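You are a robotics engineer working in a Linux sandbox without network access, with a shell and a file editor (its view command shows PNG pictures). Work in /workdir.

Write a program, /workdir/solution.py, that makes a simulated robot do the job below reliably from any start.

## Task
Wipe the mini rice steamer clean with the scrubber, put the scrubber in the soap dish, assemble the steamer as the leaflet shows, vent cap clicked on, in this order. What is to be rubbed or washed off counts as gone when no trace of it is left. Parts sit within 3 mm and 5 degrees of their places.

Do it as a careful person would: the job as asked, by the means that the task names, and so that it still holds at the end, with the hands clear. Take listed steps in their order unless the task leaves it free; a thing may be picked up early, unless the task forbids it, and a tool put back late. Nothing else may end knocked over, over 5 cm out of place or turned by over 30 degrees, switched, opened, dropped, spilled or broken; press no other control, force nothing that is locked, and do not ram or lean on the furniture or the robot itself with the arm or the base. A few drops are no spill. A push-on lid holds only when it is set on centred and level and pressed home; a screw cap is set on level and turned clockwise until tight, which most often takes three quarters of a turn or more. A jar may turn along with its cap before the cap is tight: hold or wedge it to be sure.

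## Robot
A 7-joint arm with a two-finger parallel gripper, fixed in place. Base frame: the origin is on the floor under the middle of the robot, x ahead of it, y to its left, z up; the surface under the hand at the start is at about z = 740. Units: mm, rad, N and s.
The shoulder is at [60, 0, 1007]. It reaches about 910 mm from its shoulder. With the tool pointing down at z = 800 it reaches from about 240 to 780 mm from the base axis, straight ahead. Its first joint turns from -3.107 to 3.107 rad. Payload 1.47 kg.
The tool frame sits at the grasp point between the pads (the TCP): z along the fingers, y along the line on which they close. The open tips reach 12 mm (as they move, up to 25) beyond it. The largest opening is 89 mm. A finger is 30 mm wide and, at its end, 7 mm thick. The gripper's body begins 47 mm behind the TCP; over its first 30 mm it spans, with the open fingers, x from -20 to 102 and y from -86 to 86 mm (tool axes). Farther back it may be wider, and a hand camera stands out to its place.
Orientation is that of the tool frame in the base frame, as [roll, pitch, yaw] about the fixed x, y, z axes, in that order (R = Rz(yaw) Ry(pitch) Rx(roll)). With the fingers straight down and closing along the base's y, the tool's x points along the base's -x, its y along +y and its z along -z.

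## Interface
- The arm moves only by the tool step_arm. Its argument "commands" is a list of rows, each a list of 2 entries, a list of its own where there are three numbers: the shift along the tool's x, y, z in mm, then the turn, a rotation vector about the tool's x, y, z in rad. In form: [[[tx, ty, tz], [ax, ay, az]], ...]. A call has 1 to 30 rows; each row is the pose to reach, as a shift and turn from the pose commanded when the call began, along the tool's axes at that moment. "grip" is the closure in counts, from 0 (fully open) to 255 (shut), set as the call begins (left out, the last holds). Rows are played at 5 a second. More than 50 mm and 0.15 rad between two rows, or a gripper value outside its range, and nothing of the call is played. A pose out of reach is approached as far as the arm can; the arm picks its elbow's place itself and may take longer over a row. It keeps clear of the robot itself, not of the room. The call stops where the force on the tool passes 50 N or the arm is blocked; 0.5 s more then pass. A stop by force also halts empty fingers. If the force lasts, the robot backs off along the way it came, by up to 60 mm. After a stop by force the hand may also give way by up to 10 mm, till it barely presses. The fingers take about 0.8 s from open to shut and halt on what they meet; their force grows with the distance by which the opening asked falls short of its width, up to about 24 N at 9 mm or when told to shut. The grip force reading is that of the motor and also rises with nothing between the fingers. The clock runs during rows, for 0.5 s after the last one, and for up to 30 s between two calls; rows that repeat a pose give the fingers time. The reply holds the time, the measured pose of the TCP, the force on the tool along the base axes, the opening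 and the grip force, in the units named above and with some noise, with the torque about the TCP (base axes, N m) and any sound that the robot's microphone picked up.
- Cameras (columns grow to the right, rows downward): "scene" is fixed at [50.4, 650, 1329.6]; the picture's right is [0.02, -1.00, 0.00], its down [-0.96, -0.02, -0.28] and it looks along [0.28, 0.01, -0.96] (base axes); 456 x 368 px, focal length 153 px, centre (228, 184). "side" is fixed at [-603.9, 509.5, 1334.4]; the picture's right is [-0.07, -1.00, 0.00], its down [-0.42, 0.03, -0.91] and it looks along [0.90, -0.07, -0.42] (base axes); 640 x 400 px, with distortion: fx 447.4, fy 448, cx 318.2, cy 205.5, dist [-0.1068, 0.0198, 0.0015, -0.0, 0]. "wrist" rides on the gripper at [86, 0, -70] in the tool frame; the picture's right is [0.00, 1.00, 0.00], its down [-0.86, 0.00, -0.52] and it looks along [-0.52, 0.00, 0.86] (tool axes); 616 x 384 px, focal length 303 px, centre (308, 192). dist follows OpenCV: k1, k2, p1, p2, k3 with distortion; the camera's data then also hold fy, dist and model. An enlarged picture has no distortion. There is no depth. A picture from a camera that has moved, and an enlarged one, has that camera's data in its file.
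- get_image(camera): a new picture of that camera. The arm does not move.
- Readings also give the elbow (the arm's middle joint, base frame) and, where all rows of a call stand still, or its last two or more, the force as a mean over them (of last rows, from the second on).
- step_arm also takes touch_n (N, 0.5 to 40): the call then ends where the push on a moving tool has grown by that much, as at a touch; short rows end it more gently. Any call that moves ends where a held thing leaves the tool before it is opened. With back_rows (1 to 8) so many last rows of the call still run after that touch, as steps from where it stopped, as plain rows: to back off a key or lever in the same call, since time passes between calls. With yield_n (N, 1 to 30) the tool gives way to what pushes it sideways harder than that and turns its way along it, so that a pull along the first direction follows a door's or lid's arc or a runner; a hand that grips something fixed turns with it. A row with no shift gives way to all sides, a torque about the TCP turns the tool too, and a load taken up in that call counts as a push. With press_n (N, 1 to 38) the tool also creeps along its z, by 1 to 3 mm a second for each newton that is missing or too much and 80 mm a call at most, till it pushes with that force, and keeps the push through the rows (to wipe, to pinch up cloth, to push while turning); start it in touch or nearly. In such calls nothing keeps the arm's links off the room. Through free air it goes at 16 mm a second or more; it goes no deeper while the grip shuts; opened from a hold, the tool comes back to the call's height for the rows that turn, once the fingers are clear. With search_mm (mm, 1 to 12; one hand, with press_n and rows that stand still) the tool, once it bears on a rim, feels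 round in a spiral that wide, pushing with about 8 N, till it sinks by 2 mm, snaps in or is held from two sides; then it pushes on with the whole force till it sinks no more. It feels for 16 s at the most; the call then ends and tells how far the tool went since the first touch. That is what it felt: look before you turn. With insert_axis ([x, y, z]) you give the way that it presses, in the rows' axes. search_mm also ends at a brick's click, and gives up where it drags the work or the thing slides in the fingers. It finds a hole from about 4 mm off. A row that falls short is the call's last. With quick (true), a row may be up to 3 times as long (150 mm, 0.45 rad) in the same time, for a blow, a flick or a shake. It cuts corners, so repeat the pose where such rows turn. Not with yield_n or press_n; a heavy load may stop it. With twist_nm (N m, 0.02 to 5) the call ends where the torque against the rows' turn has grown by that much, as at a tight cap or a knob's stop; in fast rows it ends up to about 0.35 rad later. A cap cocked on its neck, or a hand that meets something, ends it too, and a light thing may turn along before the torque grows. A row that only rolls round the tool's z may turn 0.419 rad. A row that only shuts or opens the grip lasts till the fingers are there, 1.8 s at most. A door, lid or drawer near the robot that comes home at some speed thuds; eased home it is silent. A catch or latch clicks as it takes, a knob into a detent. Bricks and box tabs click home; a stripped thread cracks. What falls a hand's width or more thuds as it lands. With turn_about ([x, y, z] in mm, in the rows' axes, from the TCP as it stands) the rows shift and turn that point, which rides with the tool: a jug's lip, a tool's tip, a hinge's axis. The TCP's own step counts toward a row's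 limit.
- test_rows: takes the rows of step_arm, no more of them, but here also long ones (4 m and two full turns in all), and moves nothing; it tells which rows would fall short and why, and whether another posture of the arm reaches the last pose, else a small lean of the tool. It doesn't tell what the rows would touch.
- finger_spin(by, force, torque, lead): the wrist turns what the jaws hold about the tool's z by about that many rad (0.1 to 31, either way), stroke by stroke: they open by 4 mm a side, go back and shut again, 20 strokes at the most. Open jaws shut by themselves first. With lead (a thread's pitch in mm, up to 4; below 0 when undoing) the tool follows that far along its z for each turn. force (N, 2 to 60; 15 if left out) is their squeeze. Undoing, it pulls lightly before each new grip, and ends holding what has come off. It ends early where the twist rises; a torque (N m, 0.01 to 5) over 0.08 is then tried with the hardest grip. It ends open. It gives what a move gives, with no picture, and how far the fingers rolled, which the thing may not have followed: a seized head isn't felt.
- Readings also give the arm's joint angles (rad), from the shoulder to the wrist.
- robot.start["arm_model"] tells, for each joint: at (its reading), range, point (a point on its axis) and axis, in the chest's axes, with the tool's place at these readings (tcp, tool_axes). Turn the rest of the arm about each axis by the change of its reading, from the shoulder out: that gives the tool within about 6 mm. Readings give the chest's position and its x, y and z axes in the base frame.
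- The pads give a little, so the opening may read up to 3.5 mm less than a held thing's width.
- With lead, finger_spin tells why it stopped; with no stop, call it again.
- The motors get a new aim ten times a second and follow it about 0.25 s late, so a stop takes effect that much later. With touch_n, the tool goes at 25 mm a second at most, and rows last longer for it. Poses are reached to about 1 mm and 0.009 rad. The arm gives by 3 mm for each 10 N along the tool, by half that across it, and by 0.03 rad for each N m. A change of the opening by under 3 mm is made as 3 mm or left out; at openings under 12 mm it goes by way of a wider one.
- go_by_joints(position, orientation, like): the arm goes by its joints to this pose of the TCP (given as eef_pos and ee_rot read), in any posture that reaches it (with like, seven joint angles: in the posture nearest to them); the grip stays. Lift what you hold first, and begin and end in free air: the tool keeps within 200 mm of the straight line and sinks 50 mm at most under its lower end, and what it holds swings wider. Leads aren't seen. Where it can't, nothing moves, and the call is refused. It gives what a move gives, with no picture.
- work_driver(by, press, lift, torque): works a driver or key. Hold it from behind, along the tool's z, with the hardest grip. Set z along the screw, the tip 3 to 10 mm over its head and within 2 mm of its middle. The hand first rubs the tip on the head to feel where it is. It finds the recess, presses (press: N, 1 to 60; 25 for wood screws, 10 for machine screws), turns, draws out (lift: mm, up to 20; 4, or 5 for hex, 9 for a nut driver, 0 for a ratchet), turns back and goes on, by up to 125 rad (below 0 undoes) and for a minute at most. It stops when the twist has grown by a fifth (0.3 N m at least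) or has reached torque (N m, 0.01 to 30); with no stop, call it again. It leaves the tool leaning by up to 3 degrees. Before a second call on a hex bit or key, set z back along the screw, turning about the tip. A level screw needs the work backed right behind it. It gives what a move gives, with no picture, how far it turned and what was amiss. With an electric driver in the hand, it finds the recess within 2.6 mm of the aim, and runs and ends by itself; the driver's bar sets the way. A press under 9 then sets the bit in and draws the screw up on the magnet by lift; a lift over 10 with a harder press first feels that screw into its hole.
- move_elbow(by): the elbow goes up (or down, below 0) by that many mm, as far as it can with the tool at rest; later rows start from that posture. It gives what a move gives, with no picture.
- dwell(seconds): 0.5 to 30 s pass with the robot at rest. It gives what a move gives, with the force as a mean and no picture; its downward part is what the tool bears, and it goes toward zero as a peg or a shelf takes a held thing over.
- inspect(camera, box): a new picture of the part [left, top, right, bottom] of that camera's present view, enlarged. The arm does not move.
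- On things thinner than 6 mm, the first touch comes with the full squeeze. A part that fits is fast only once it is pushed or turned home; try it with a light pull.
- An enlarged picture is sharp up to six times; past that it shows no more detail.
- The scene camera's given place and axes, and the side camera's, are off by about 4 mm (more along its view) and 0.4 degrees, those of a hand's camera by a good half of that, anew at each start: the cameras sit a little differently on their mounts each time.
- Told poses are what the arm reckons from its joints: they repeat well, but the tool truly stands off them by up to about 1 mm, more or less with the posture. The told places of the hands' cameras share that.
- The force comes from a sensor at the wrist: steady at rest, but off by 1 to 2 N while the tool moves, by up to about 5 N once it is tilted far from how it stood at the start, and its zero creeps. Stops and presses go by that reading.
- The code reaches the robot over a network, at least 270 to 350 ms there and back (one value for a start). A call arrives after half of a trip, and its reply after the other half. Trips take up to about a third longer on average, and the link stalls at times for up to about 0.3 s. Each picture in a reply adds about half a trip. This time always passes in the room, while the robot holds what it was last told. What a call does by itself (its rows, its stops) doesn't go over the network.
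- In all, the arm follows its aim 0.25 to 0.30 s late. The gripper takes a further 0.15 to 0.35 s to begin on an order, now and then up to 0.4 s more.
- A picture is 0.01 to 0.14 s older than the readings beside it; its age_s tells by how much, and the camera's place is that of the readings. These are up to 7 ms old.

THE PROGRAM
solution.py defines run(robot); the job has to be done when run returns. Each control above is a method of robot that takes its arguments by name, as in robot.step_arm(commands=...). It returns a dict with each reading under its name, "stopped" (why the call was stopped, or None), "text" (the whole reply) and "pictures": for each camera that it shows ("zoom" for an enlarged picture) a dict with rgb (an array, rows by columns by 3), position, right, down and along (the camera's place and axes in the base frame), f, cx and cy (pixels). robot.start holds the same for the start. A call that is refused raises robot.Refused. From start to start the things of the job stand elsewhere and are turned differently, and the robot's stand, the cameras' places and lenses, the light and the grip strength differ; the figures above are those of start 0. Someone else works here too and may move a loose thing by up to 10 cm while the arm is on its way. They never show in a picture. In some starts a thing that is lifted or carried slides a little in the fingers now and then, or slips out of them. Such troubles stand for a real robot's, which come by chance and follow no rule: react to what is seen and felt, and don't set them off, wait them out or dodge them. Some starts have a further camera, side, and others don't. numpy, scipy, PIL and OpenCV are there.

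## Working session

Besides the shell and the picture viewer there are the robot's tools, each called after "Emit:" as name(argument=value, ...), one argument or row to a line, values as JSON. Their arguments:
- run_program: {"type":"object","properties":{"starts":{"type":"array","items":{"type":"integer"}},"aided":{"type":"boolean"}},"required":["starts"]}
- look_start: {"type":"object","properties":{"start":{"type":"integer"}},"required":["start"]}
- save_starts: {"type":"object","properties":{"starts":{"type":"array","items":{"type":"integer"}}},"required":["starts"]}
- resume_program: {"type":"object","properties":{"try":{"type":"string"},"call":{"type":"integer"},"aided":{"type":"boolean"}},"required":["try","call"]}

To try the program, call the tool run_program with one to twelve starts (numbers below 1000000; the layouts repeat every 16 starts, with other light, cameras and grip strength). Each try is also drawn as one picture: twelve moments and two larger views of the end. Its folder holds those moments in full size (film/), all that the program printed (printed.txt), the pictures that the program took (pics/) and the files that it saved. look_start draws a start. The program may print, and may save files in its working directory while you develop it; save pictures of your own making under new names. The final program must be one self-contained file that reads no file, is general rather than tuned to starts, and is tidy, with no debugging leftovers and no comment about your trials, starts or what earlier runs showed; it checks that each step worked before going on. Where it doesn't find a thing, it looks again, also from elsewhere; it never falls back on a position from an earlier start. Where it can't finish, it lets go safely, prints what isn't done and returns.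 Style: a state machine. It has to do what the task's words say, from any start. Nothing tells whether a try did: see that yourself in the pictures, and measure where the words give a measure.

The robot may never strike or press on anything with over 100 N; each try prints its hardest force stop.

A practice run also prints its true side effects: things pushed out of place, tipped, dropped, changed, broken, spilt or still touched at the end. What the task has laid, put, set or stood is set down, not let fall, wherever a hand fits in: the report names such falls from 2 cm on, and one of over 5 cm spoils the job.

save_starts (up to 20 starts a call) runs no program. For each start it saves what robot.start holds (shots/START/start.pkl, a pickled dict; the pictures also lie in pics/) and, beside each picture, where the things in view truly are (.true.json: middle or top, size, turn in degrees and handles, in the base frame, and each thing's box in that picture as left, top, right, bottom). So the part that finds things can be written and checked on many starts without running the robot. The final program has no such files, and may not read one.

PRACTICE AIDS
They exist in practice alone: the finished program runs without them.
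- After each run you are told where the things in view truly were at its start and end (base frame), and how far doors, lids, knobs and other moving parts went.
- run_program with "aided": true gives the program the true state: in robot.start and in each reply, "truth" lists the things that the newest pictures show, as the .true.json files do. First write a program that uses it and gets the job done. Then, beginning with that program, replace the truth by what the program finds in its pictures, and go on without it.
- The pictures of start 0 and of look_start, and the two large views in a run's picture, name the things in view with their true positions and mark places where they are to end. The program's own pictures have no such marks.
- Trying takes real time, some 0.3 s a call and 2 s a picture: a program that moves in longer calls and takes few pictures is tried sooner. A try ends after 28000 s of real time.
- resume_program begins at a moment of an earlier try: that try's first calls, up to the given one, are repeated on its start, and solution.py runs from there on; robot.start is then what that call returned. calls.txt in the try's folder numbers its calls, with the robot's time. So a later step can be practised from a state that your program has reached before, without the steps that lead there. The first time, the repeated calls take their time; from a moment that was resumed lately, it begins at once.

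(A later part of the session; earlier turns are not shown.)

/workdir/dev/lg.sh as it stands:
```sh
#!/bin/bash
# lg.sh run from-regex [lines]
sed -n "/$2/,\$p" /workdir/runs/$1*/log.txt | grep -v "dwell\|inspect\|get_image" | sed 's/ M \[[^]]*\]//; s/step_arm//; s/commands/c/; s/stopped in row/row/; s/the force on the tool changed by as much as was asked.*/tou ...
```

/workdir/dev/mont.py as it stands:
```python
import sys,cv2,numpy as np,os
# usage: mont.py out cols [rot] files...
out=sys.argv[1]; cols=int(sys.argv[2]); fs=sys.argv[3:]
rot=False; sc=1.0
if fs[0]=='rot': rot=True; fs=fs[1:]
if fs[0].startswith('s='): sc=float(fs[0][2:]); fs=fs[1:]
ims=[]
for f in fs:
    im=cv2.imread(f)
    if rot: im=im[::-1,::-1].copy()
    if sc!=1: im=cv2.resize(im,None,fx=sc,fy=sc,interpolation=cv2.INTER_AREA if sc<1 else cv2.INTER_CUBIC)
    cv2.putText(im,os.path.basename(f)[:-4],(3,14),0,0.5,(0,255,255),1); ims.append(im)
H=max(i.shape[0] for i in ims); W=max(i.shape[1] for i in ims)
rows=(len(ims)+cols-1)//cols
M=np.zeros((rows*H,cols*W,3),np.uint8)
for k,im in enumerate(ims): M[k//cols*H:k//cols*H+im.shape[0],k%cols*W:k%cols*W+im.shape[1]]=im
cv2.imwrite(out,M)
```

Emit:
run_program(
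  starts=[7,10,0,8,9,11,12,13,14,15],
  aided=true,
)

```text
start 7: the program ran to its end; ended at 870 s after 438 calls; force stops 0; side effects: none; picture: runs/018_start7/film.png
truly, at the start (base frame, mm): scrubber middle [637.0, 195.0, 809.0], turned 88.0 degrees; mini rice steamer middle [514.0, 14.0, 812.0], turned -87.0 degrees; wand dish top [347.0, 52.0, 744.0], turned -94.0 degrees; mini steamer pot middle [406.0, 251.0, 787.0], turned 88.0 degrees; steam basket middle [367.0, -349.0, 761.0], turned 90.0 degrees; sealing ring middle [548.0, -254.0, 752.0], turned 90.0 degrees; mini steamer lid middle [579.0, 341.0, 776.0], turned 26.0 degrees; steam valve middle [444.0, 390.0, 754.0], turned 88.0 degrees; drip cup middle [352.0, -121.0, 764.0], turned 137.0 degrees; paddle holder middle [365.0, 389.0, 771.0], turned -17.0 degrees; mini rice paddle middle [548.0, -394.0, 750.0], turned 39.0 degrees; vent cap middle [395.0, -235.0, 757.0], turned 7.0 degrees; dish tray middle [465.0, -294.0, 746.0], turned -90.0 degrees
truly, at the end (base frame, mm): scrubber middle [348.0, 52.0, 809.0], turned 130.0 degrees; mini rice steamer middle [514.0, 14.0, 812.0], turned -87.0 degrees; wand dish top [347.0, 52.0, 744.0], turned -94.0 degrees; mini steamer pot middle [512.0, 17.0, 829.0], turned 1.0 degrees; steam basket middle [513.0, 18.0, 858.0], turned 140.0 degrees; sealing ring middle [513.0, 16.0, 870.0], turned 122.0 degrees; mini steamer lid middle [520.0, 16.0, 903.0], turned -87.0 degrees; steam valve middle [555.0, 18.0, 911.0], turned 49.0 degrees; drip cup middle [519.0, -91.0, 824.0], turned 93.0 degrees; paddle holder middle [508.0, 124.0, 823.0], turned -87.0 degrees; mini rice paddle middle [507.0, 128.0, 880.0], turned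 -87.0 degrees; vent cap middle [555.0, 18.0, 915.0], turned 58.0 degrees; dish tray middle [503.0, 303.0, 746.0], turned -92.0 degrees; soap dish middle [347.0, 52.0, 747.0], turned -94.0 degrees; leaflet middle [842.0, -85.0, 873.0], turned -88.0 degrees
pick (basket): the basket is no longer where it was
The steamer is clean and assembled.

start 10: the program ran to its end; ended at 734 s after 392 calls; force stops 0; side effects: none; picture: runs/018_start10/film.png
truly, at the start (base frame, mm): scrubber middle [276.0, 641.0, 809.0], turned 135.0 degrees; mini rice steamer middle [339.0, 454.0, 812.0], turned 44.0 degrees; wand dish top [227.0, 297.0, 744.0], turned 121.0 degrees; mini steamer pot middle [78.0, 509.0, 787.0], turned 135.0 degrees; steam basket middle [510.0, 72.0, 761.0], turned 135.0 degrees; sealing ring middle [571.0, 268.0, 752.0], turned 135.0 degrees; mini steamer lid middle [130.0, 697.0, 776.0], turned 73.0 degrees; steam valve middle [2.0, 631.0, 754.0], turned 135.0 degrees; drip cup middle [391.0, 288.0, 764.0], turned 135.0 degrees; paddle holder middle [-51.0, 573.0, 771.0], turned 30.0 degrees; mini rice paddle middle [670.0, 169.0, 750.0], turned 84.0 degrees; vent cap middle [456.0, 188.0, 757.0], turned 135.0 degrees; soap dish middle [227.0, 297.0, 747.0], turned 121.0 degrees
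truly, at the end (base frame, mm): scrubber middle [227.0, 297.0, 809.0], turned -164.0 degrees; mini rice steamer middle [339.0, 454.0, 812.0], turned 44.0 degrees; wand dish top [227.0, 297.0, 744.0], turned 121.0 degrees; mini steamer pot middle [336.0, 451.0, 829.0], turned 134.0 degrees; steam basket middle [336.0, 452.0, 858.0], turned 179.0 degrees; sealing ring middle [338.0, 451.0, 870.0], turned 164.0 degrees; mini steamer lid middle [332.0, 456.0, 903.0], turned 44.0 degrees; steam valve middle [309.0, 481.0, 911.0], turned 105.0 degrees; drip cup middle [415.0, 526.0, 824.0], turned -135.0 degrees; paddle holder middle [260.0, 377.0, 823.0], turned 44.0 degrees; mini rice paddle middle [258.0, 374.0, 880.0], turned 44.0 degrees; vent cap middle [308.0, 481.0, 915.0], turned 165.0 degrees; soap dish middle [227.0, 297.0, 747.0], turned 121.0 degrees; dish tray middle [106.0, 615.0, 746.0], turned -45.0 degrees; dish tray middle [540.0, 181.0, 746.0], turned -45.0 degrees
The steamer is clean and assembled.

start 0: the program ran to its end; ended at 1642 s after 815 calls; force stops 0; side effects: none; picture: runs/018_start0/film.png
truly, at the start (base frame, mm): scrubber middle [350.0, 709.0, 809.0], turned 135.0 degrees; mini rice steamer middle [396.0, 485.0, 812.0], turned -40.0 degrees; wand dish top [257.0, 344.0, 744.0], turned -133.0 degrees; mini steamer pot middle [151.0, 579.0, 787.0], turned 135.0 degrees; steam basket middle [561.0, 122.0, 761.0], turned 134.0 degrees; sealing ring middle [619.0, 320.0, 752.0], turned -46.0 degrees; mini steamer lid middle [205.0, 767.0, 776.0], turned 73.0 degrees; steam valve middle [76.0, 702.0, 754.0], turned 135.0 degrees; drip cup middle [332.0, 267.0, 764.0], turned -31.0 degrees; paddle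 holder middle [23.0, 644.0, 771.0], turned 30.0 degrees; mini rice paddle middle [722.0, 217.0, 750.0], turned 84.0 degrees; vent cap middle [508.0, 238.0, 757.0], turned 134.0 degrees
truly, at the end (base frame, mm): scrubber middle [257.0, 344.0, 809.0], turned -168.0 degrees; mini rice steamer middle [396.0, 485.0, 812.0], turned -40.0 degrees; wand dish top [257.0, 344.0, 744.0], turned -133.0 degrees; mini steamer pot middle [392.0, 487.0, 829.0], turned 66.0 degrees; steam basket middle [392.0, 486.0, 858.0], turned 170.0 degrees; sealing ring middle [393.0, 486.0, 870.0], turned -10.0 degrees; mini steamer lid middle [398.0, 492.0, 903.0], turned -39.0 degrees; steam valve middle [420.0, 519.0, 911.0], turned 96.0 degrees; drip cup middle [476.0, 418.0, 824.0], turned -40.0 degrees; paddle holder middle [311.0, 554.0, 823.0], turned -39.0 degrees; mini rice paddle middle [310.0, 554.0, 880.0], turned -39.0 degrees; vent cap middle [420.0, 519.0, 915.0], turned 176.0 degrees; dish tray middle [592.0, 230.0, 746.0], turned -45.0 degrees; leaflet middle [684.0, 663.0, 873.0], turned -33.0 degrees; soap dish middle [257.0, 344.0, 747.0], turned -133.0 degrees
pick (vent cap): the vent cap is no longer where it was
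place (drip cup): it does not go into its place
place (paddle holder): it does not go into its place
place (paddle holder): it does not go into its place
place (paddle holder): it does not go into its place
place (paddle): the arm fell short
check (paddle): the paddle is not to be seen in its place
search (paddle): not to be seen
search (paddle): not to be seen
search (paddle): not to be seen
search (paddle): not to be seen
search (paddle): not to be seen
search (paddle): not to be seen
search (paddle): not to be seen
search (paddle): not to be seen
Not done: placing the paddle

start 8: the program ran to its end; ended at 786 s after 419 calls; force stops 0; side effects: none; picture: runs/018_start8/film.png
truly, at the start (base frame, mm): scrubber middle [282.0, 625.0, 809.0], turned 127.0 degrees; mini rice steamer middle [353.0, 438.0, 812.0], turned -45.0 degrees; wand dish top [257.0, 283.0, 744.0], turned 46.0 degrees; mini steamer pot middle [67.0, 522.0, 787.0], turned 127.0 degrees; steam basket middle [514.0, 82.0, 761.0], turned 133.0 degrees; sealing ring middle [583.0, 275.0, 752.0], turned 133.0 degrees; mini steamer lid middle [145.0, 701.0, 776.0], turned 65.0 degrees; steam valve middle [10.0, 654.0, 754.0], turned 127.0 degrees; drip cup middle [386.0, 198.0, 768.0], turned -33.0 degrees; paddle holder middle [-51.0, 604.0, 771.0], turned 22.0 degrees; mini rice paddle middle [678.0, 172.0, 750.0], turned 81.0 degrees; vent cap middle [475.0, 198.0, 757.0], turned -49.0 degrees
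truly, at the end (base frame, mm): scrubber middle [257.0, 283.0, 809.0], turned -158.0 degrees; mini rice steamer middle [353.0, 438.0, 812.0], turned -45.0 degrees; wand dish top [257.0, 283.0, 744.0], turned 46.0 degrees; mini steamer pot middle [350.0, 440.0, 829.0], turned 37.0 degrees; steam basket middle [352.0, 441.0, 858.0], turned 177.0 degrees; sealing ring middle [351.0, 441.0, 870.0], turned 163.0 degrees; mini steamer lid middle [356.0, 444.0, 903.0], turned -45.0 degrees; steam valve middle [382.0, 470.0, 911.0], turned 98.0 degrees; drip cup middle [427.0, 364.0, 824.0], turned -45.0 degrees; paddle holder middle [275.0, 516.0, 823.0], turned -44.0 degrees; mini rice paddle middle [272.0, 519.0, 880.0], turned -46.0 degrees; vent cap middle [381.0, 469.0, 916.0], turned -19.0 degrees; dish tray middle [110.0, 623.0, 746.0], turned -53.0 degrees; soap dish middle [257.0, 283.0, 747.0], turned 46.0 degrees; leaflet middle [600.0, 670.0, 873.0], turned -53.0 degrees
place (vent cap): it does not go into its place
place (paddle): it does not go into its place
The steamer is clean and assembled.

start 9: the program ran to its end; ended at 785 s after 412 calls; force stops 0; side effects: none; picture: runs/018_start9/film.png
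truly, at the start (base frame, mm): scrubber middle [348.0, 634.0, 809.0], turned 133.0 degrees; mini rice steamer middle [411.0, 431.0, 812.0], turned -45.0 degrees; wand dish top [299.0, 317.0, 744.0], turned -43.0 degrees; mini steamer pot middle [145.0, 509.0, 787.0], turned 133.0 degrees; steam basket middle [571.0, 67.0, 761.0], turned 133.0 degrees; sealing ring middle [651.0, 249.0, 752.0], turned 133.0 degrees; mini steamer lid middle [204.0, 695.0, 776.0], turned 71.0 degrees; steam valve middle [74.0, 634.0, 754.0], turned 133.0 degrees; drip cup middle [442.0, 176.0, 768.0], turned 131.0 degrees; paddle holder middle [19.0, 578.0, 771.0], turned 28.0 degrees; mini rice paddle middle [734.0, 158.0, 750.0], turned 81.0 degrees; vent cap middle [521.0, 185.0, 757.0], turned 133.0 degrees; dish tray middle [177.0, 614.0, 746.0], turned -47.0 degrees
truly, at the end (base frame, mm): scrubber middle [299.0, 316.0, 809.0], turned -164.0 degrees; mini rice steamer middle [411.0, 431.0, 812.0], turned -45.0 degrees; wand dish top [299.0, 317.0, 744.0], turned -43.0 degrees; mini steamer pot middle [408.0, 433.0, 829.0], turned 58.0 degrees; steam basket middle [409.0, 434.0, 858.0], turned 164.0 degrees; sealing ring middle [409.0, 434.0, 870.0], turned 164.0 degrees; mini steamer lid middle [414.0, 438.0, 903.0], turned -44.0 degrees; steam valve middle [439.0, 463.0, 911.0], turned 89.0 degrees; drip cup middle [486.0, 358.0, 824.0], turned 136.0 degrees; paddle holder middle [332.0, 508.0, 823.0], turned -45.0 degrees; mini rice paddle middle [329.0, 510.0, 880.0], turned -45.0 degrees; vent cap middle [438.0, 463.0, 915.0], turned 179.0 degrees; dish tray middle [177.0, 614.0, 746.0], turned -47.0 degrees; soap dish middle [299.0, 317.0, 747.0], turned -43.0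 degrees; leaflet middle [720.0, 587.0, 873.0], turned -38.0 degrees
place (paddle): the arm fell short
The steamer is clean and assembled.

start 11: the program ran to its end; ended at 1683 s after 794 calls; force stops 0; side effects: none; picture: runs/018_start11/film.png
truly, at the start (base frame, mm): scrubber middle [276.0, 641.0, 809.0], turned 135.0 degrees; mini rice steamer middle [341.0, 451.0, 812.0], turned -43.0 degrees; wand dish top [197.0, 342.0, 744.0], turned 125.0 degrees; mini steamer pot middle [78.0, 509.0, 787.0], turned 135.0 degrees; steam basket middle [508.0, 49.0, 761.0], turned -116.0 degrees; sealing ring middle [566.0, 271.0, 752.0], turned 135.0 degrees; mini steamer lid middle [130.0, 697.0, 776.0], turned 73.0 degrees; steam valve middle [2.0, 631.0, 754.0], turned 135.0 degrees; drip cup middle [298.0, 226.0, 764.0], turned -142.0 degrees; paddle holder middle [-51.0, 573.0, 771.0], turned 30.0 degrees; mini rice paddle middle [666.0, 172.0, 750.0], turned 84.0 degrees; vent cap middle [382.0, 128.0, 757.0], turned 40.0 degrees
truly, at the end (base frame, mm): scrubber middle [197.0, 342.0, 809.0], turned 172.0 degrees; mini rice steamer middle [341.0, 451.0, 812.0], turned -43.0 degrees; wand dish top [197.0, 342.0, 744.0], turned 125.0 degrees; mini steamer pot middle [339.0, 452.0, 829.0], turned 48.0 degrees; steam basket middle [340.0, 453.0, 858.0], turned -52.0 degrees; sealing ring middle [338.0, 452.0, 870.0], turned 168.0 degrees; mini steamer lid middle [342.0, 456.0, 903.0], turned -42.0 degrees; steam valve middle [366.0, 483.0, 911.0], turned 109.0 degrees; drip cup middle [417.0, 379.0, 824.0], turned 137.0 degrees; paddle holder middle [260.0, 526.0, 823.0], turned -43.0 degrees; mini rice paddle middle [254.0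, 530.0, 880.0], turned -43.0 degrees; vent cap middle [366.0, 482.0, 915.0], turned 89.0 degrees; dish tray middle [536.0, 183.0, 746.0], turned -45.0 degrees; soap dish middle [197.0, 342.0, 747.0], turned 125.0 degrees
pick (lid): stopped in row 4: the held thing left the tool; the commanded pose is now the measured one
place (paddle holder): it does not go into its place
check (paddle): the paddle is not to be seen in its place
search (paddle): not to be seen
search (paddle): not to be seen
search (paddle): not to be seen
search (paddle): not to be seen
search (paddle): not to be seen
search (paddle): not to be seen
search (paddle): not to be seen
search (paddle): not to be seen
search (paddle): not to be seen
Not done: placing the paddle

start 12: the program ran to its end; ended at 788 s after 434 calls; force stops 0; side effects: none; picture: runs/018_start12/film.png
truly, at the start (base frame, mm): scrubber middle [348.0, 628.0, 809.0], turned 134.0 degrees; mini rice steamer middle [431.0, 450.0, 812.0], turned -43.0 degrees; wand dish top [275.0, 352.0, 744.0], turned -41.0 degrees; mini steamer pot middle [149.0, 499.0, 787.0], turned 134.0 degrees; steam basket middle [599.0, 60.0, 761.0], turned 141.0 degrees; sealing ring middle [639.0, 260.0, 752.0], turned 141.0 degrees; mini steamer lid middle [203.0, 687.0, 776.0], turned 72.0 degrees; steam valve middle [74.0, 623.0, 754.0], turned 134.0 degrees; drip cup middle [342.0, 249.0, 764.0], turned -97.0 degrees; paddle holder middle [20.0, 565.0, 771.0], turned 29.0 degrees; mini rice paddle middle [748.0, 173.0, 750.0], turned 90.0 degrees; vent cap middle [533.0, 169.0, 757.0], turned 141.0 degrees; soap dish middle [275.0, 352.0, 747.0], turned -41.0 degrees
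truly, at the end (base frame, mm): scrubber middle [275.0, 352.0, 809.0], turned -177.0 degrees; mini rice steamer middle [431.0, 450.0, 812.0], turned -43.0 degrees; wand dish top [275.0, 352.0, 744.0], turned -41.0 degrees; mini steamer pot middle [428.0, 452.0, 829.0], turned 62.0 degrees; steam basket middle [429.0, 452.0, 858.0], turned -172.0 degrees; sealing ring middle [429.0, 452.0, 870.0], turned 174.0 degrees; mini steamer lid middle [434.0, 457.0, 903.0], turned -42.0 degrees; steam valve middle [457.0, 482.0, 911.0], turned 92.0 degrees; drip cup middle [508.0, 379.0, 824.0], turned 138.0 degrees; paddle holder middle [350.0, 524.0, 823.0], turned -43.0 degrees; mini rice paddle middle [347.0, 527.0, 880.0], turned -43.0 degrees; vent cap middle [457.0, 482.0, 915.0], turned -171.0 degrees; dish tray middle [178.0, 605.0, 746.0], turned -46.0 degrees; soap dish middle [275.0, 352.0, 747.0], turned -41.0 degrees; leaflet middle [727.0, 624.0, 873.0], turned -62.0 degrees
place (paddle): it does not go into its place
The steamer is clean and assembled.

start 13: the program ran to its end; ended at 825 s after 417 calls; force stops 0; side effects: none; picture: runs/018_start13/film.png
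truly, at the start (base frame, mm): scrubber middle [382.0, 535.0, 809.0], turned 135.0 degrees; mini rice steamer middle [463.0, 339.0, 812.0], turned -55.0 degrees; wand dish top [316.0, 214.0, 744.0], turned 156.0 degrees; mini steamer pot middle [184.0, 403.0, 787.0], turned 135.0 degrees; steam basket middle [635.0, -48.0, 761.0], turned 137.0 degrees; sealing ring middle [688.0, 149.0, 752.0], turned 137.0 degrees; mini steamer lid middle [236.0, 591.0, 776.0], turned 73.0 degrees; steam valve middle [108.0, 525.0, 754.0], turned 135.0 degrees; drip cup middle [435.0, 108.0, 764.0], turned -100.0 degrees; paddle holder middle [55.0, 467.0, 771.0], turned 30.0 degrees; mini rice paddle middle [791.0, 54.0, 750.0], turned 86.0 degrees; vent cap middle [516.0, 12.0, 757.0], turned -50.0 degrees
truly, at the end (base frame, mm): scrubber middle [316.0, 215.0, 809.0], turned -9.0 degrees; mini rice steamer middle [463.0, 340.0, 812.0], turned -55.0 degrees; wand dish top [316.0, 214.0, 744.0], turned 156.0 degrees; mini steamer pot middle [460.0, 343.0, 829.0], turned 51.0 degrees; steam basket middle [460.0, 344.0, 858.0], turned 173.0 degrees; sealing ring middle [461.0, 341.0, 870.0], turned 159.0 degrees; mini steamer lid middle [466.0, 344.0, 903.0], turned -55.0 degrees; steam valve middle [495.0, 365.0, 911.0], turned 81.0 degrees; drip cup middle [523.0, 254.0, 824.0], turned 126.0 degrees; paddle holder middle [399.0, 430.0, 823.0], turned -55.0 degrees; mini rice paddle middle [396.0, 433.0, 880.0], turned -54.0 degrees; vent cap middle [495.0, 364.0, 915.0], turned 0.0 degrees; dish tray middle [212.0, 509.0, 746.0], turned -45.0 degrees; soap dish middle [316.0, 214.0, 747.0], turned 156.0 degrees; leaflet middle [740.0, 596.0, 873.0], turned -54.0 degrees
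place (scrubber): it does not go into its place
The steamer is clean and assembled.

start 14: the program ran to its end; ended at 957 s after 473 calls; force stops 0; side effects: none; picture: runs/018_start14/film.png
truly, at the start (base frame, mm): scrubber middle [331.0, 682.0, 809.0], turned 131.0 degrees; mini rice steamer middle [388.0, 474.0, 812.0], turned -45.0 degrees; wand dish top [242.0, 351.0, 744.0], turned -121.0 degrees; mini steamer pot middle [124.0, 565.0, 787.0], turned 131.0 degrees; steam basket middle [546.0, 97.0, 761.0], turned 135.0 degrees; sealing ring middle [606.0, 293.0, 752.0], turned 135.0 degrees; mini steamer lid middle [190.0, 749.0, 776.0], turned 69.0 degrees; steam valve middle [58.0, 693.0, 754.0], turned 131.0 degrees; drip cup middle [332.0, 263.0, 764.0], turned 86.0 degrees; paddle holder middle [0.0, 639.0, 771.0], turned 26.0 degrees; mini rice paddle middle [706.0, 195.0, 750.0], turned 84.0 degrees; vent cap middle [491.0, 212.0, 757.0], turned 135.0 degrees
truly, at the end (base frame, mm): scrubber middle [242.0, 351.0, 809.0], turned -175.0 degrees; mini rice steamer middle [388.0, 474.0, 812.0], turned -45.0 degrees; wand dish top [242.0, 351.0, 744.0], turned -121.0 degrees; mini steamer pot middle [386.0, 475.0, 829.0], turned 25.0 degrees; steam basket middle [387.0, 476.0, 858.0], turned -179.0 degrees; sealing ring middle [386.0, 475.0, 870.0], turned 180.0 degrees; mini steamer lid middle [391.0, 479.0, 903.0], turned -45.0 degrees; steam valve middle [416.0, 504.0, 911.0], turned 116.0 degrees; drip cup middle [462.0, 399.0, 824.0], turned -45.0 degrees; paddle holder middle [310.0, 551.0, 823.0], turned -45.0 degrees; mini rice paddle middle [550.0, 102.0, 750.0], turned 98.0 degrees; vent cap middle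 [415.0, 504.0, 915.0], turned 165.0 degrees; dish tray middle [576.0, 206.0, 746.0], turned -45.0 degrees
search (paddle holder): not to be seen
place (paddle): it does not go into its place
place (paddle): its place is out of reach
place (paddle): its place is out of reach
place (paddle): its place is out of reach
place (paddle): its place is out of reach
place (paddle): its place is out of reach
place (paddle): its place is out of reach
place (paddle): its place is out of reach
place (paddle): its place is out of reach
place (paddle): its place is out of reach
Not done: placing the paddle

start 15: the program ran to its end; ended at 740 s after 384 calls; force stops 0; side effects: none; picture: runs/018_start15/film.png
truly, at the start (base frame, mm): scrubber middle [382.0, 535.0, 809.0], turned 135.0 degrees; mini rice steamer middle [461.0, 350.0, 812.0], turned -43.0 degrees; wand dish top [360.0, 183.0, 744.0], turned -17.0 degrees; mini steamer pot middle [184.0, 403.0, 787.0], turned 135.0 degrees; steam basket middle [622.0, -11.0, 761.0], turned 128.0 degrees; sealing ring middle [707.0, 175.0, 752.0], turned 128.0 degrees; mini steamer lid middle [236.0, 591.0, 776.0], turned 73.0 degrees; steam valve middle [108.0, 525.0, 754.0], turned 135.0 degrees; drip cup middle [522.0, 91.0, 768.0], turned 49.0 degrees; paddle holder middle [55.0, 467.0, 771.0], turned 30.0 degrees; mini rice paddle middle [793.0, 65.0, 750.0], turned 76.0 degrees; vent cap middle [582.0, 110.0, 757.0], turned 128.0 degrees; soap dish middle [360.0, 183.0, 747.0], turned -17.0 degrees
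truly, at the end (base frame, mm): scrubber middle [360.0, 183.0, 809.0], turned 14.0 degrees; mini rice steamer middle [461.0, 350.0, 812.0], turned -43.0 degrees; wand dish top [360.0, 183.0, 744.0], turned -17.0 degrees; mini steamer pot middle [458.0, 352.0, 829.0], turned 62.0 degrees; steam basket middle [459.0, 353.0, 858.0], turned 175.0 degrees; sealing ring middle [458.0, 351.0, 870.0], turned 145.0 degrees; mini steamer lid middle [464.0, 356.0, 903.0], turned -44.0 degrees; steam valve middle [488.0, 382.0, 911.0], turned 92.0 degrees; drip cup middle [536.0, 278.0, 824.0], turned -43.0 degrees; paddle holder middle [382.0, 425.0, 823.0], turned -43.0 degrees; mini rice paddle middle [379.0, 426.0, 880.0], turned -43.0 degrees; vent cap middle [488.0, 382.0, 915.0], turned 145.0 degrees; dish tray middle [212.0, 509.0, 746.0], turned -45.0 degrees; soap dish middle [360.0, 183.0, 747.0], turned -17.0 degrees; leaflet middle [723.0, 590.0, 873.0], turned -35.0 degrees
The steamer is clean and assembled.
```

```bash
cd /workdir; sed -i 's/away (\\S+) \\\[/away (\\S+) \\[/' dev/dg.py; python dev/dg.py 018 | grep -v "gbj\|0.00 \[0. 0. 0.\] place lid\|not to be seen'\|out of reach"
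```

```text
018_start0 scr:0.4/0.2,0.6/0° pot:9.0/1.4,0.3/0° bas:0.4/0.2,0.3/0° rin:5.7/0.2,0.4/0° lid:0.2/0.2,0.1/0° val:-0.4/0.3,-0.0/0° cap:1.1 cup:0.4/0.6,-0.4/1° hol:1.2/0.2,1.1/0° pad:-1.1
  pick vent cap call 250 @258: Trouble('the vent cap is no longer where it was')
  held cup #075 0.99 [-1.3 -0.2 -3.1] [ 0.2 -0.1 -0.1]
  place drip cup call 315 @327: Trouble('it does not go into its place')
  held cup #079 0.98 [-1.8  0.  -5.8] [-0.  -0.4 -0. ]
  held holder #087 0.77 [-1.1  0.   5.5] [ 0. -0. -0.]
  held holder #088 0.84 [ 0.3 -0.1  5.1] [ 0.   1.8 -0.1]
  place paddle holder call 360 @370: Trouble('it does not go into its place')
  place paddle holder call 372 @381: Trouble('it does not go into its place')
  place paddle holder call 383 @396: Trouble('it does not go into its place')
  held holder #108 0.83 [-1.3 -0.5  7.2] [ 0.2 -0.  -0.1]
  held holder #109 0.85 [-0.3 -0.4  7.2] [ 0.2  2.  -0.1]
  place paddle call 480 @482: Trouble('the arm fell short')
  check paddle call 509 @511: Trouble('the paddle is not to be seen in its place')
018_start10 scr:-0.6/0.6,0.3/0° pot:9.2/1.3,0.2/0° bas:0.5/0.3,0.4/0° rin:4.9/0.9,0.3/0° lid:0.5/0.2,0.2/0° val:0.6/1.0,0.6/0° cap:1.6 cup:0.1/0.1,-0.1/1° hol:-0.3/0.2,-0.3/0° pad:-0.5/0.9,-0.6/0°
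018_start11 scr:-0.6/0.9,0.5/0° pot:9.1/1.1,0.5/0° bas:0.5/0.6,0.4/0° rin:4.3/0.7,0.1/0° lid:0.7/0.7,0.2/1° val:-0.0/0.9,0.1/0° cap:1.0 cup:0.0/0.9,0.1/1° hol:-0.0/0.8,-0.5/0° pad:-0.7/2.4,-0.2/2°
  base dish #017 1.00 [-2.7  0.8 -1. ] place scrubber call 89
  SLIP pick lid call 197 @208 [151.6, 689.7, 844.0]
  SLIP pick lid call 197 @208 [151.6, 689.7, 844.0]
  SLIP pick lid call 197 @208 [151.6, 689.7, 844.0]
  held lid #055 0.50 [-1.4  0.5  2.6] [-0.2  0.  -0. ]
  held lid #056 0.55 [-1.2  0.6  2.3] [-0.3 -0.7 -0.1]
  held lid #057 0.54 [-0.1  0.1  0.4] [-0.2  0.  -0.1]
  held lid #058 0.56 [ 0.2  0.1 -0.2] [-0.2 -0.8 -0.1]
  held holder #088 0.80 [-1.4  0.   6.2] [ 0.2 -0.1 -0.1]
  held holder #089 0.82 [-0.4 -0.1  6.3] [ 0.2  1.9 -0.1]
  place paddle holder call 349 @359: Trouble('it does not go into its place')
  held paddle #108 0.85 [-4.5 -0.5 -1.1] [ 0.2 -0.  -0. ]
  check paddle call 449 @451: Trouble('the paddle is not to be seen in its place')
018_start12 scr:-0.1/0.5,0.8/0° pot:10.1/1.1,0.6/0° bas:0.3/0.3,0.3/0° rin:5.9/0.0,0.4/0° lid:0.3/0.5,0.1/0° val:0.5/0.3,0.4/0° cap:1.4 cup:0.0/0.2,-0.3/1° hol:-0.1/0.5,0.0/0° pad:-1.2/3.5,-0.3/4°/0.9,-0.3/0°
  place paddle call 373 @389: Trouble('it does not go into its place')
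018_start13 scr:-3.4/0.4,-2.2/0° pot:9.3/1.6,-0.0/0° bas:0.6/0.8,0.4/0° rin:5.0/0.9,0.2/0° lid:0.6/0.4,0.4/0° val:0.0/0.7,0.1/0° cap:1.0 cup:0.3/0.7,-0.1/1° hol:-0.6/0.7,-0.4/0° pad:0.2/1.0,-0.0/0°
  base dish #017 0.59 [-1.5 -0.2 -0.1] place scrubber call 86
  held scrubber #018 0.83 [-0.5  0.   3.5] [-0.   0.1 -0. ]
  held scrubber #019 0.85 [-1.2  0.1  4.1] [ 0.   0.5 -0. ]
  base dish #022 0.54 [ 0.3 -0.3 -0.2] place scrubber call 86
  place scrubber call 86 @96: Trouble('it does not go into its place')
  base dish #023 0.59 [-0.3  0.1 -0.2] place scrubber call 98
  held scrubber #024 0.89 [-0.3  0.   6.3] [-0.   0.1  0. ]
  base dish #027 0.55 [ 0.3 -0.1 -0.2] place scrubber call 98
018_start14 scr:3.6/0.3,0.1/0° pot:8.7/0.4,-0.1/0° bas:0.7/0.7,0.4/0° rin:4.6/0.5,0.2/0° lid:0.4/0.1,-0.1/1° val:1.0/0.3,0.1/0° cap:1.2 cup:0.2/0.5,-0.4/1° hol:-0.6/0.4,-0.5/0° pad:49.1
  held scrubber #020 0.95 [ 1.9 -0.  -3.2] [-0.  -1.7 -0. ]
  held cup #075 0.97 [-0.2  0.4 -3.4] [-0.1  0.2  0. ]
  place paddle call 448 @461: Trouble('it does not go into its place')
018_start15 scr:-1.3/0.9,-0.3/0° pot:10.5/1.6,0.3/0° bas:0.6/0.8,0.7/0° rin:6.2/0.5,0.4/0° lid:0.5/0.1,0.8/0° val:0.4/0.7,0.1/0° cap:1.5 cup:0.1/0.5,0.3/1° hol:-0.3/0.8,0.1/0° pad:-0.5/0.3,-0.2/1°
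  held paddle #092 0.90 [-1.3 -0.4  4.5] [ 0.   5.7 -0. ]
018_start7 scr:-2.5/1.0,-1.2/0° pot:9.4/1.6,0.3/0° bas:0.2/0.9,0.1/0° rin:5.5/1.0,0.4/0° lid:0.4/0.4,0.7/1° val:-0.1/0.9,0.2/0° cap:0.9 cup:0.5/0.5,0.0/1° hol:-0.1/0.3,-0.2/0° pad:-1.3/0.7,-0.3/0°
  held scrubber #014 0.88 [-1.6 -0.1  6.8] [ 0.1 -0.2  0. ]
  base dish #017 0.57 [-0.2 -0.3 -0.3] place scrubber call 97
  pick basket call 143 @151: Trouble('the basket is no longer where it was')
  held cap #068 0.99 [ 0.3  0.6 -3.6] [-0.  -0.1 -0. ]
  held cup #075 0.98 [-0.7  0.1 -4.5] [-0.1 -0.2  0. ]
  held paddle #096 0.89 [-3.5 -0.5 -2.8] [ 0.1 -0.  -0. ]
018_start8 scr:-0.5/0.5,0.8/0° pot:8.4/0.7,0.1/0° bas:0.3/1.1,0.2/0° rin:5.4/1.0,0.6/0° lid:0.0/0.5,0.1/0° val:0.6/0.3,-0.2/0° cap:1.6 cup:0.4/0.4,-0.2/1° hol:-0.3/0.5,-0.5/0° pad:-1.5/0.6,-0.4/1°
  place vent cap call 252 @262: Trouble('it does not go into its place')
  place paddle call 377 @390: Trouble('it does not go into its place')
018_start9 scr:-0.2/0.7,0.7/0° pot:9.8/0.8,0.5/0° bas:0.2/0.9,0.2/0° rin:5.3/1.3,0.5/0° lid:0.7/0.6,0.5/0° val:0.2/0.4,-0.0/0° cap:1.4 cup:0.3/1.2,-0.0/1° hol:-0.2/0.6,-0.4/0° pad:0.4/1.3,-0.1/0°
  place paddle call 381 @383: Trouble('the arm fell short')
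```

```bash
cd /workdir && for r in "018_start8 377" "018_start12 373" "018_start14 448"; do set -- $r; dev/lg.sh $1 "== place paddle call $2" 34 215 | grep -v "^ [0-9]* [0-9]*s {c: [0-9]*} .*gap [0-9.]* $\|move_elbow" | head -17; echo; done
```

```text
== place paddle call 377
FIT 100_measure_base_holder 0.95 n283 [275.8 516. 824. ] y-45.5 t0.0 d [-0.1 0.2 0.2] [0. 0. 0.1] T [275.0, 516.0, 823.0] y-45.0 t0 z[796.0, 851.0]
FIT 101_measure_held_paddle 0.92 n52 [274.2 518. 956.3] y-45.6 t0.2 d [-0.8 0. 0.4] [-0.1 -0. -0. ] T [274.0, 518.0, 957.0] y-43.0 t1 z[876.0, 1037.0]
FIT 102_measure_held_paddle 0.87 n52 [272.2 519.6 937.9] y-45.6 t0.4 d [ 0.3 0. -0.2] [-0.1 -0. -0. ] T [273.0, 519.0, 938.0] y-43.0 t1 z[858.0, 1018.0]
FIT 103_measure_base_holder 0.91 n178 [275.9 516.2 824.3] y-45.6 t0.0 d [0.1 0.2 0.3] [ 0. 0. -0.1] T [275.0, 516.0, 823.0] y-45.0 t0 z[796.0, 851.0]
 390 736s {c: 22, touch_n: 4} [255.2, 536.9, 959.1] F [-0.1, 0.1, 0.7] gap 17.6 q [ 1.41 0.75 0.1 1.07 -0.61 1.81 -0.85] STOP row 4: touch
## paddle short by 49.8
!! Trouble(it does not go into its place)
>> place (paddle): it does not go into its place
== recover paddle call 390
== place paddle call 393
FIT 104_measure_base_holder 0.95 n284 [275.6 516.5 824.4] y-45.6 t0.0 d [-0.3 0.3 0.1] [0. 0. 0.] T [275.0, 516.0, 823.0] y-45.0 t0 z[796.0, 851.0]
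FIT 105_measure_held_paddle 0.90 n52 [273.6 518.8 956.5] y-45.7 t0.2 d [-0.3 -0.1 0.5] [-0. -0. -0.] T [274.0, 518.0, 957.0] y-43.0 t1 z[877.0, 1037.0]
FIT 106_measure_held_paddle 0.94 n53 [272.8 519.7 937.4] y-45.2 t0.3 d [ 0.2 -0. -0.1] [-0.1 -0. -0. ] T [273.0, 519.0, 938.0] y-43.0 t1 z[858.0, 1018.0]
FIT 107_measure_base_holder 0.92 n180 [275.5 516.6 824.4] y-45.6 t0.0 d [-0.1 0.1 -0. ] [ 0. 0. -0.] T [275.0, 516.0, 823.0] y-45.0 t0 z[796.0, 851.0]
 404 756s {c: 22, touch_n: 4} [255.2, 537.2, 908.3] F [-0.1, 0.2, 0.5] gap 17.6 q [ 1.38 0.78 0.12 1.16 -0.61 1.71 -0.79] STOP row 22: touch
## paddle short by -1.5

== place paddle call 373
FIT 093_measure_base_holder 0.99 n281 [350.6 523.6 823.6] y-42.7 t0.0 d [ 0.2 -0.7 0.2] [ 0. 0. -0.3] T [350.0, 524.0, 823.0] y-43.0 t0 z[796.0, 851.0]
FIT 094_measure_held_paddle 0.85 n53 [347. 526.3 957.2] y-42.5 t0.1 d [-0.9 -0.2 -0.3] [ 0.1 0. -0. ] T [347.0, 527.0, 957.0] y-42.0 t0 z[877.0, 1037.0]
FIT 095_measure_held_paddle 0.96 n53 [346.1 527.1 955.6] y-42.5 t2.3 d [ 1. -0.3 0. ] [ 0. -2.2 -0. ] T [347.0, 527.0, 957.0] y-42.0 t0 z[877.0, 1037.0]
FIT 096_measure_held_paddle 0.91 n54 [349.2 525.8 936. ] y-42.8 t0.2 d [-0.1 0.1 2.2] [-0.1 -0. 0. ] T [348.0, 527.0, 937.0] y-43.0 t0 z[857.0, 1017.0]
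FIT 097_measure_base_holder 0.93 n178 [350.7 524.1 823.8] y-42.7 t0.0 d [0.1 0.5 0.1] [0. 0. 0.1] T [350.0, 524.0, 823.0] y-43.0 t0 z[796.0, 851.0]
 389 716s {c: 22, touch_n: 4} [328.7, 544.3, 959.0] F [-0.1, 0.6, 0.4] gap 17.6 q [ 1.13 0.85 0.46 0.96 -0.9 1.84 -0.92] STOP row 5: touch
## paddle short by 49.4
!! Trouble(it does not go into its place)
>> place (paddle): it does not go into its place
== recover paddle call 389
== place paddle call 392
FIT 098_measure_base_holder 0.99 n283 [350.4 523.7 823.8] y-42.8 t0.0 d [-0.4 -0.4 -0. ] [ 0. 0. -0.1] T [350.0, 524.0, 823.0] y-43.0 t0 z[796.0, 851.0]
FIT 099_measure_held_paddle 0.87 n52 [345.9 527.4 958. ] y-42.5 t0.2 d [ 0.1 -0.1 -2. ] [ 0. 0. -0.] T [346.0, 528.0, 958.0] y-42.0 t0 z[878.0, 1038.0]
FIT 100_measure_held_paddle 0.91 n53 [347.9 526.2 936. ] y-42.4 t0.1 d [-0.1 0.1 1.7] [-0.1 -0. 0. ] T [347.0, 527.0, 937.0] y-42.0 t0 z[857.0, 1017.0]
FIT 101_measure_base_holder 0.92 n175 [350.3 524. 823.6] y-42.7 t0.0 d [-0.1 0.3 -0.1] [0. 0. 0.] T [350.0, 524.0, 823.0] y-43.0 t0 z[796.0, 851.0]
 405 739s {c: 22, touch_n: 4} [328.8, 544.1, 908.0] F [0.1, 0.2, 0.1] gap 17.6 q [ 1.29 0.84 0.1 1.07 -0.67 1.66 -0.93] STOP row 22: touch

== place paddle call 448
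 452 911s go_by_joints {} [270.1, 513.2, 1079.2] F [-0.3, -0.2, -0.6] gap 17.7 q [ 1.39 0.6 0.03 0.95 -0.51 1.93 -1.03] 
FIT 096_measure_base_holder 0.96 n321 [310.2 550.4 823.4] y-45.5 t0.0 d [-0.2 0.1 0.2] [ 0. 0. -0.2] T [310.0, 551.0, 823.0] y-46.0 t0 z[796.0, 851.0]
FIT 097_measure_held_paddle 0.89 n53 [309.1 551.5 954.9] y-45.4 t0.1 d [-1.2 0.2 2.5] [-0.2 -0. 0. ] T [309.0, 552.0, 957.0] y-43.0 t1 z[876.0, 1037.0]
FIT 098_measure_held_paddle 0.87 n54 [306.5 553.6 937.3] y-45.3 t0.1 d [ 0.3 -0.2 -0.2] [-0.1 -0. -0. ] T [307.0, 554.0, 939.0] y-43.0 t1 z[859.0, 1019.0]
FIT 099_measure_base_holder 0.91 n198 [310.1 550.3 823.6] y-45.5 t0.0 d [-0.1 -0.1 0.2] [ 0. 0. -0.] T [310.0, 551.0, 823.0] y-46.0 t0 z[796.0, 851.0]
 461 922s {c: 22, touch_n: 4} [291.3, 570.5, 961.4] F [-0.2, -0.1, 0.2] gap 17.7 q [ 1.37 0.9 0.03 0.77 -0.5 1.81 -0.99] STOP row 5: touch
## paddle short by 49.1
!! Trouble(it does not go into its place)
>> place (paddle): it does not go into its place
== recover paddle call 461
== place paddle call 464
!! Trouble(its place is out of reach)
>> place (paddle): its place is out of reach
== recover paddle call 464
== place paddle call 465
!! Trouble(its place is out of reach)
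```

```bash
cd /workdir && grep -h "FIT 0\(8[5-9]\|9[0-9]\)\|FIT 10[5-9]\|FIT 11[01]\|short by" runs/018_start0/log.txt | sed -n '9,$p' | tr -s ' ' | cut -c1-170 | head -32; rm -f v/a.png; python dev/mont.py v/a.png 3 runs/018_start0/ov/{087,089,108}*.jpg runs/018_start11/ov/{055,088}*.jpg runs/018_start11/ov/*check_paddle.jpg runs/018_start0/ov/*check_paddle.jpg runs/018_start13/ov/019*.jpg
```

```text
## drip cup short by 0.4
FIT 085_pick_holder 1.00 n724 [ 23.4 644.8 771.5] y30.1 t0.0 d [ 0.2 0. -0.1] [0. 0. 0.] T [23.0, 644.0, 771.0] y30.0 t0 z[744.0, 799.0]
FIT 086_measure_base_steamer 1.00 n26 [393. 487.1 810.4] y-39.5 t0.0 d [0.3 1.1 0.1] [ 0. 0. -0.1] T [396.0, 485.0, 812.0] y-40.0 t0 z[740.0, 884.0]
FIT 087_measure_held_holder 0.77 n295 [311.7 553.2 884.4] y-39.3 t0.1 d [-1.1 0. 5.5] [ 0. -0. -0.] T [310.0, 554.0, 885.0] y-40.0 t2 z[857.0, 913.0]
FIT 088_measure_held_holder 0.84 n295 [310.6 554.1 884.8] y-39.3 t1.8 d [ 0.3 -0.1 5.1] [ 0. 1.8 -0.1] T [310.0, 554.0, 885.0] y-40.0 t2 z[857.0, 913.0]
FIT 089_measure_held_holder 0.84 n295 [310.3 554.9 871.1] y-39.3 t0.2 d [ 0.2 0. -0.2] [ 0. 0. -0.] T [309.0, 556.0, 871.0] y-40.0 t2 z[843.0, 899.0]
FIT 090_measure_held_holder 0.89 n295 [309.3 555.7 871.4] y-39.3 t2.0 d [ 1.5 -0. -0.6] [ 0. 1.9 -0. ] T [309.0, 556.0, 871.0] y-40.0 t2 z[843.0, 899.0]
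FIT 091_measure_base_steamer 0.94 n18 [393.5 486.6 810.6] y-39.4 t0.0 d [ 0.6 -0.6 0.2] [0. 0. 0.1] T [396.0, 485.0, 812.0] y-40.0 t0 z[740.0, 884.0]
## paddle holder short by 39.7
FIT 092_measure_base_steamer 0.96 n26 [392.6 486.1 810.5] y-40.1 t0.0 d [-0.4 -1. 0.1] [ 0. 0. -0.6] T [396.0, 485.0, 812.0] y-40.0 t0 z[740.0, 884.0]
FIT 093_measure_held_holder 0.80 n295 [312.2 555.2 890.4] y-39.7 t0.1 d [-0. -0.1 0. ] [ 0.1 0. -0. ] T [311.0, 556.0, 890.0] y-40.0 t2 z[862.0, 918.0]
FIT 094_measure_held_holder 0.84 n295 [311.3 556. 890.6] y-39.7 t1.8 d [ 1.2 -0.1 -0.2] [-0. 1.9 -0. ] T [311.0, 556.0, 890.0] y-40.0 t2 z[862.0, 918.0]
FIT 095_measure_held_holder 0.86 n295 [310.8 553.9 871.4] y-39.7 t0.2 d [ 0.3 -0. -0.3] [ 0. -0. 0.] T [309.0, 555.0, 871.0] y-40.0 t2 z[843.0, 899.0]
FIT 096_measure_base_steamer 1.00 n22 [392.8 485.8 810.6] y-40.0 t0.0 d [ 0.2 -0.3 0.1] [0. 0. 0.1] T [396.0, 485.0, 812.0] y-40.0 t0 z[740.0, 884.0]
## paddle holder short by 39.9
FIT 097_measure_base_steamer 0.96 n26 [392.8 486.2 810.6] y-39.9 t0.0 d [0.3 0.1 0.1] [0. 0. 0.2] T [396.0, 485.0, 812.0] y-40.0 t0 z[740.0, 884.0]
FIT 098_measure_held_holder 0.77 n295 [311.7 555.2 890.4] y-39.7 t0.2 d [-0.4 -0.2 0.4] [ 0.1 0. -0. ] T [310.0, 557.0, 891.0] y-40.0 t2 z[863.0, 919.0]
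FIT 099_measure_held_holder 0.82 n295 [310.9 556.2 890.7] y-39.7 t2.0 d [0.9 0. 0.1] [-0.1 1.9 -0. ] T [310.0, 557.0, 891.0] y-40.0 t2 z[863.0, 919.0]
## paddle holder short by 39.5
FIT 105_pick_holder 1.00 n357 [ 23.4 644.1 771.7] y30.1 t0.0 d [ 0.1 0.2 -0.2] [ 0. 0. -0.1] T [23.0, 644.0, 771.0] y30.0 t0 z[744.0, 799.0]
FIT 106_pick_holder 1.00 n724 [ 23.3 644. 771.8] y30.2 t0.0 d [-0.1 -0.1 0.1] [0. 0. 0.] T [23.0, 644.0, 771.0] y30.0 t0 z[744.0, 799.0]
FIT 107_measure_base_steamer 0.96 n27 [394.4 487.1 808.9] y-38.8 t0.0 d [0.6 0.4 0.1] [0. 0. 0.6] T [396.0, 485.0, 812.0] y-40.0 t0 z[740.0, 884.0]
FIT 108_measure_held_holder 0.83 n297 [312.6 553.3 881.5] y-39.9 t0.3 d [-1.3 -0.5 7.2] [ 0.2 -0. -0.1] T [311.0, 554.0, 882.0] y-40.0 t2 z[854.0, 910.0]
FIT 109_measure_held_holder 0.85 n297 [311.8 554. 881.5] y-39.9 t2.0 d [-0.3 -0.4 7.2] [ 0.2 2. -0.1] T [311.0, 554.0, 882.0] y-40.0 t2 z[854.0, 910.0]
FIT 110_measure_held_holder 0.86 n297 [311.5 553.5 869.8] y-38.7 t0.2 d [-0.2 0.1 0.2] [ 0.1 0. -0. ] T [310.0, 555.0, 870.0] y-39.0 t2 z[842.0, 898.0]
FIT 111_measure_base_steamer 0.95 n22 [394.5 487.2 808.9] y-38.8 t0.0 d [0.1 0.1 0.1] [ 0. 0. -0.] T [396.0, 485.0, 812.0] y-40.0 t0 z[740.0, 884.0]
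## paddle holder short by 1.2
 482 904s step_arm {'commands': 30} [356.4, 478.1, 1060.3] F [-0.6, 0.2, -0.4] M [-0.01, -0.08, 0.04] gap 17.6 gf 24.1 out of reach, approached as far as the arm can: row
## paddle short by -1.1
 502 936s step_arm {'commands': 26} [283.0, 551.7, 1020.9] F [-0.4, 0.1, -0.1] M [0.0, -0.06, 0.04] gap 29.2 gf 0.0 out of reach, approached as far as the arm can: row 4 
```

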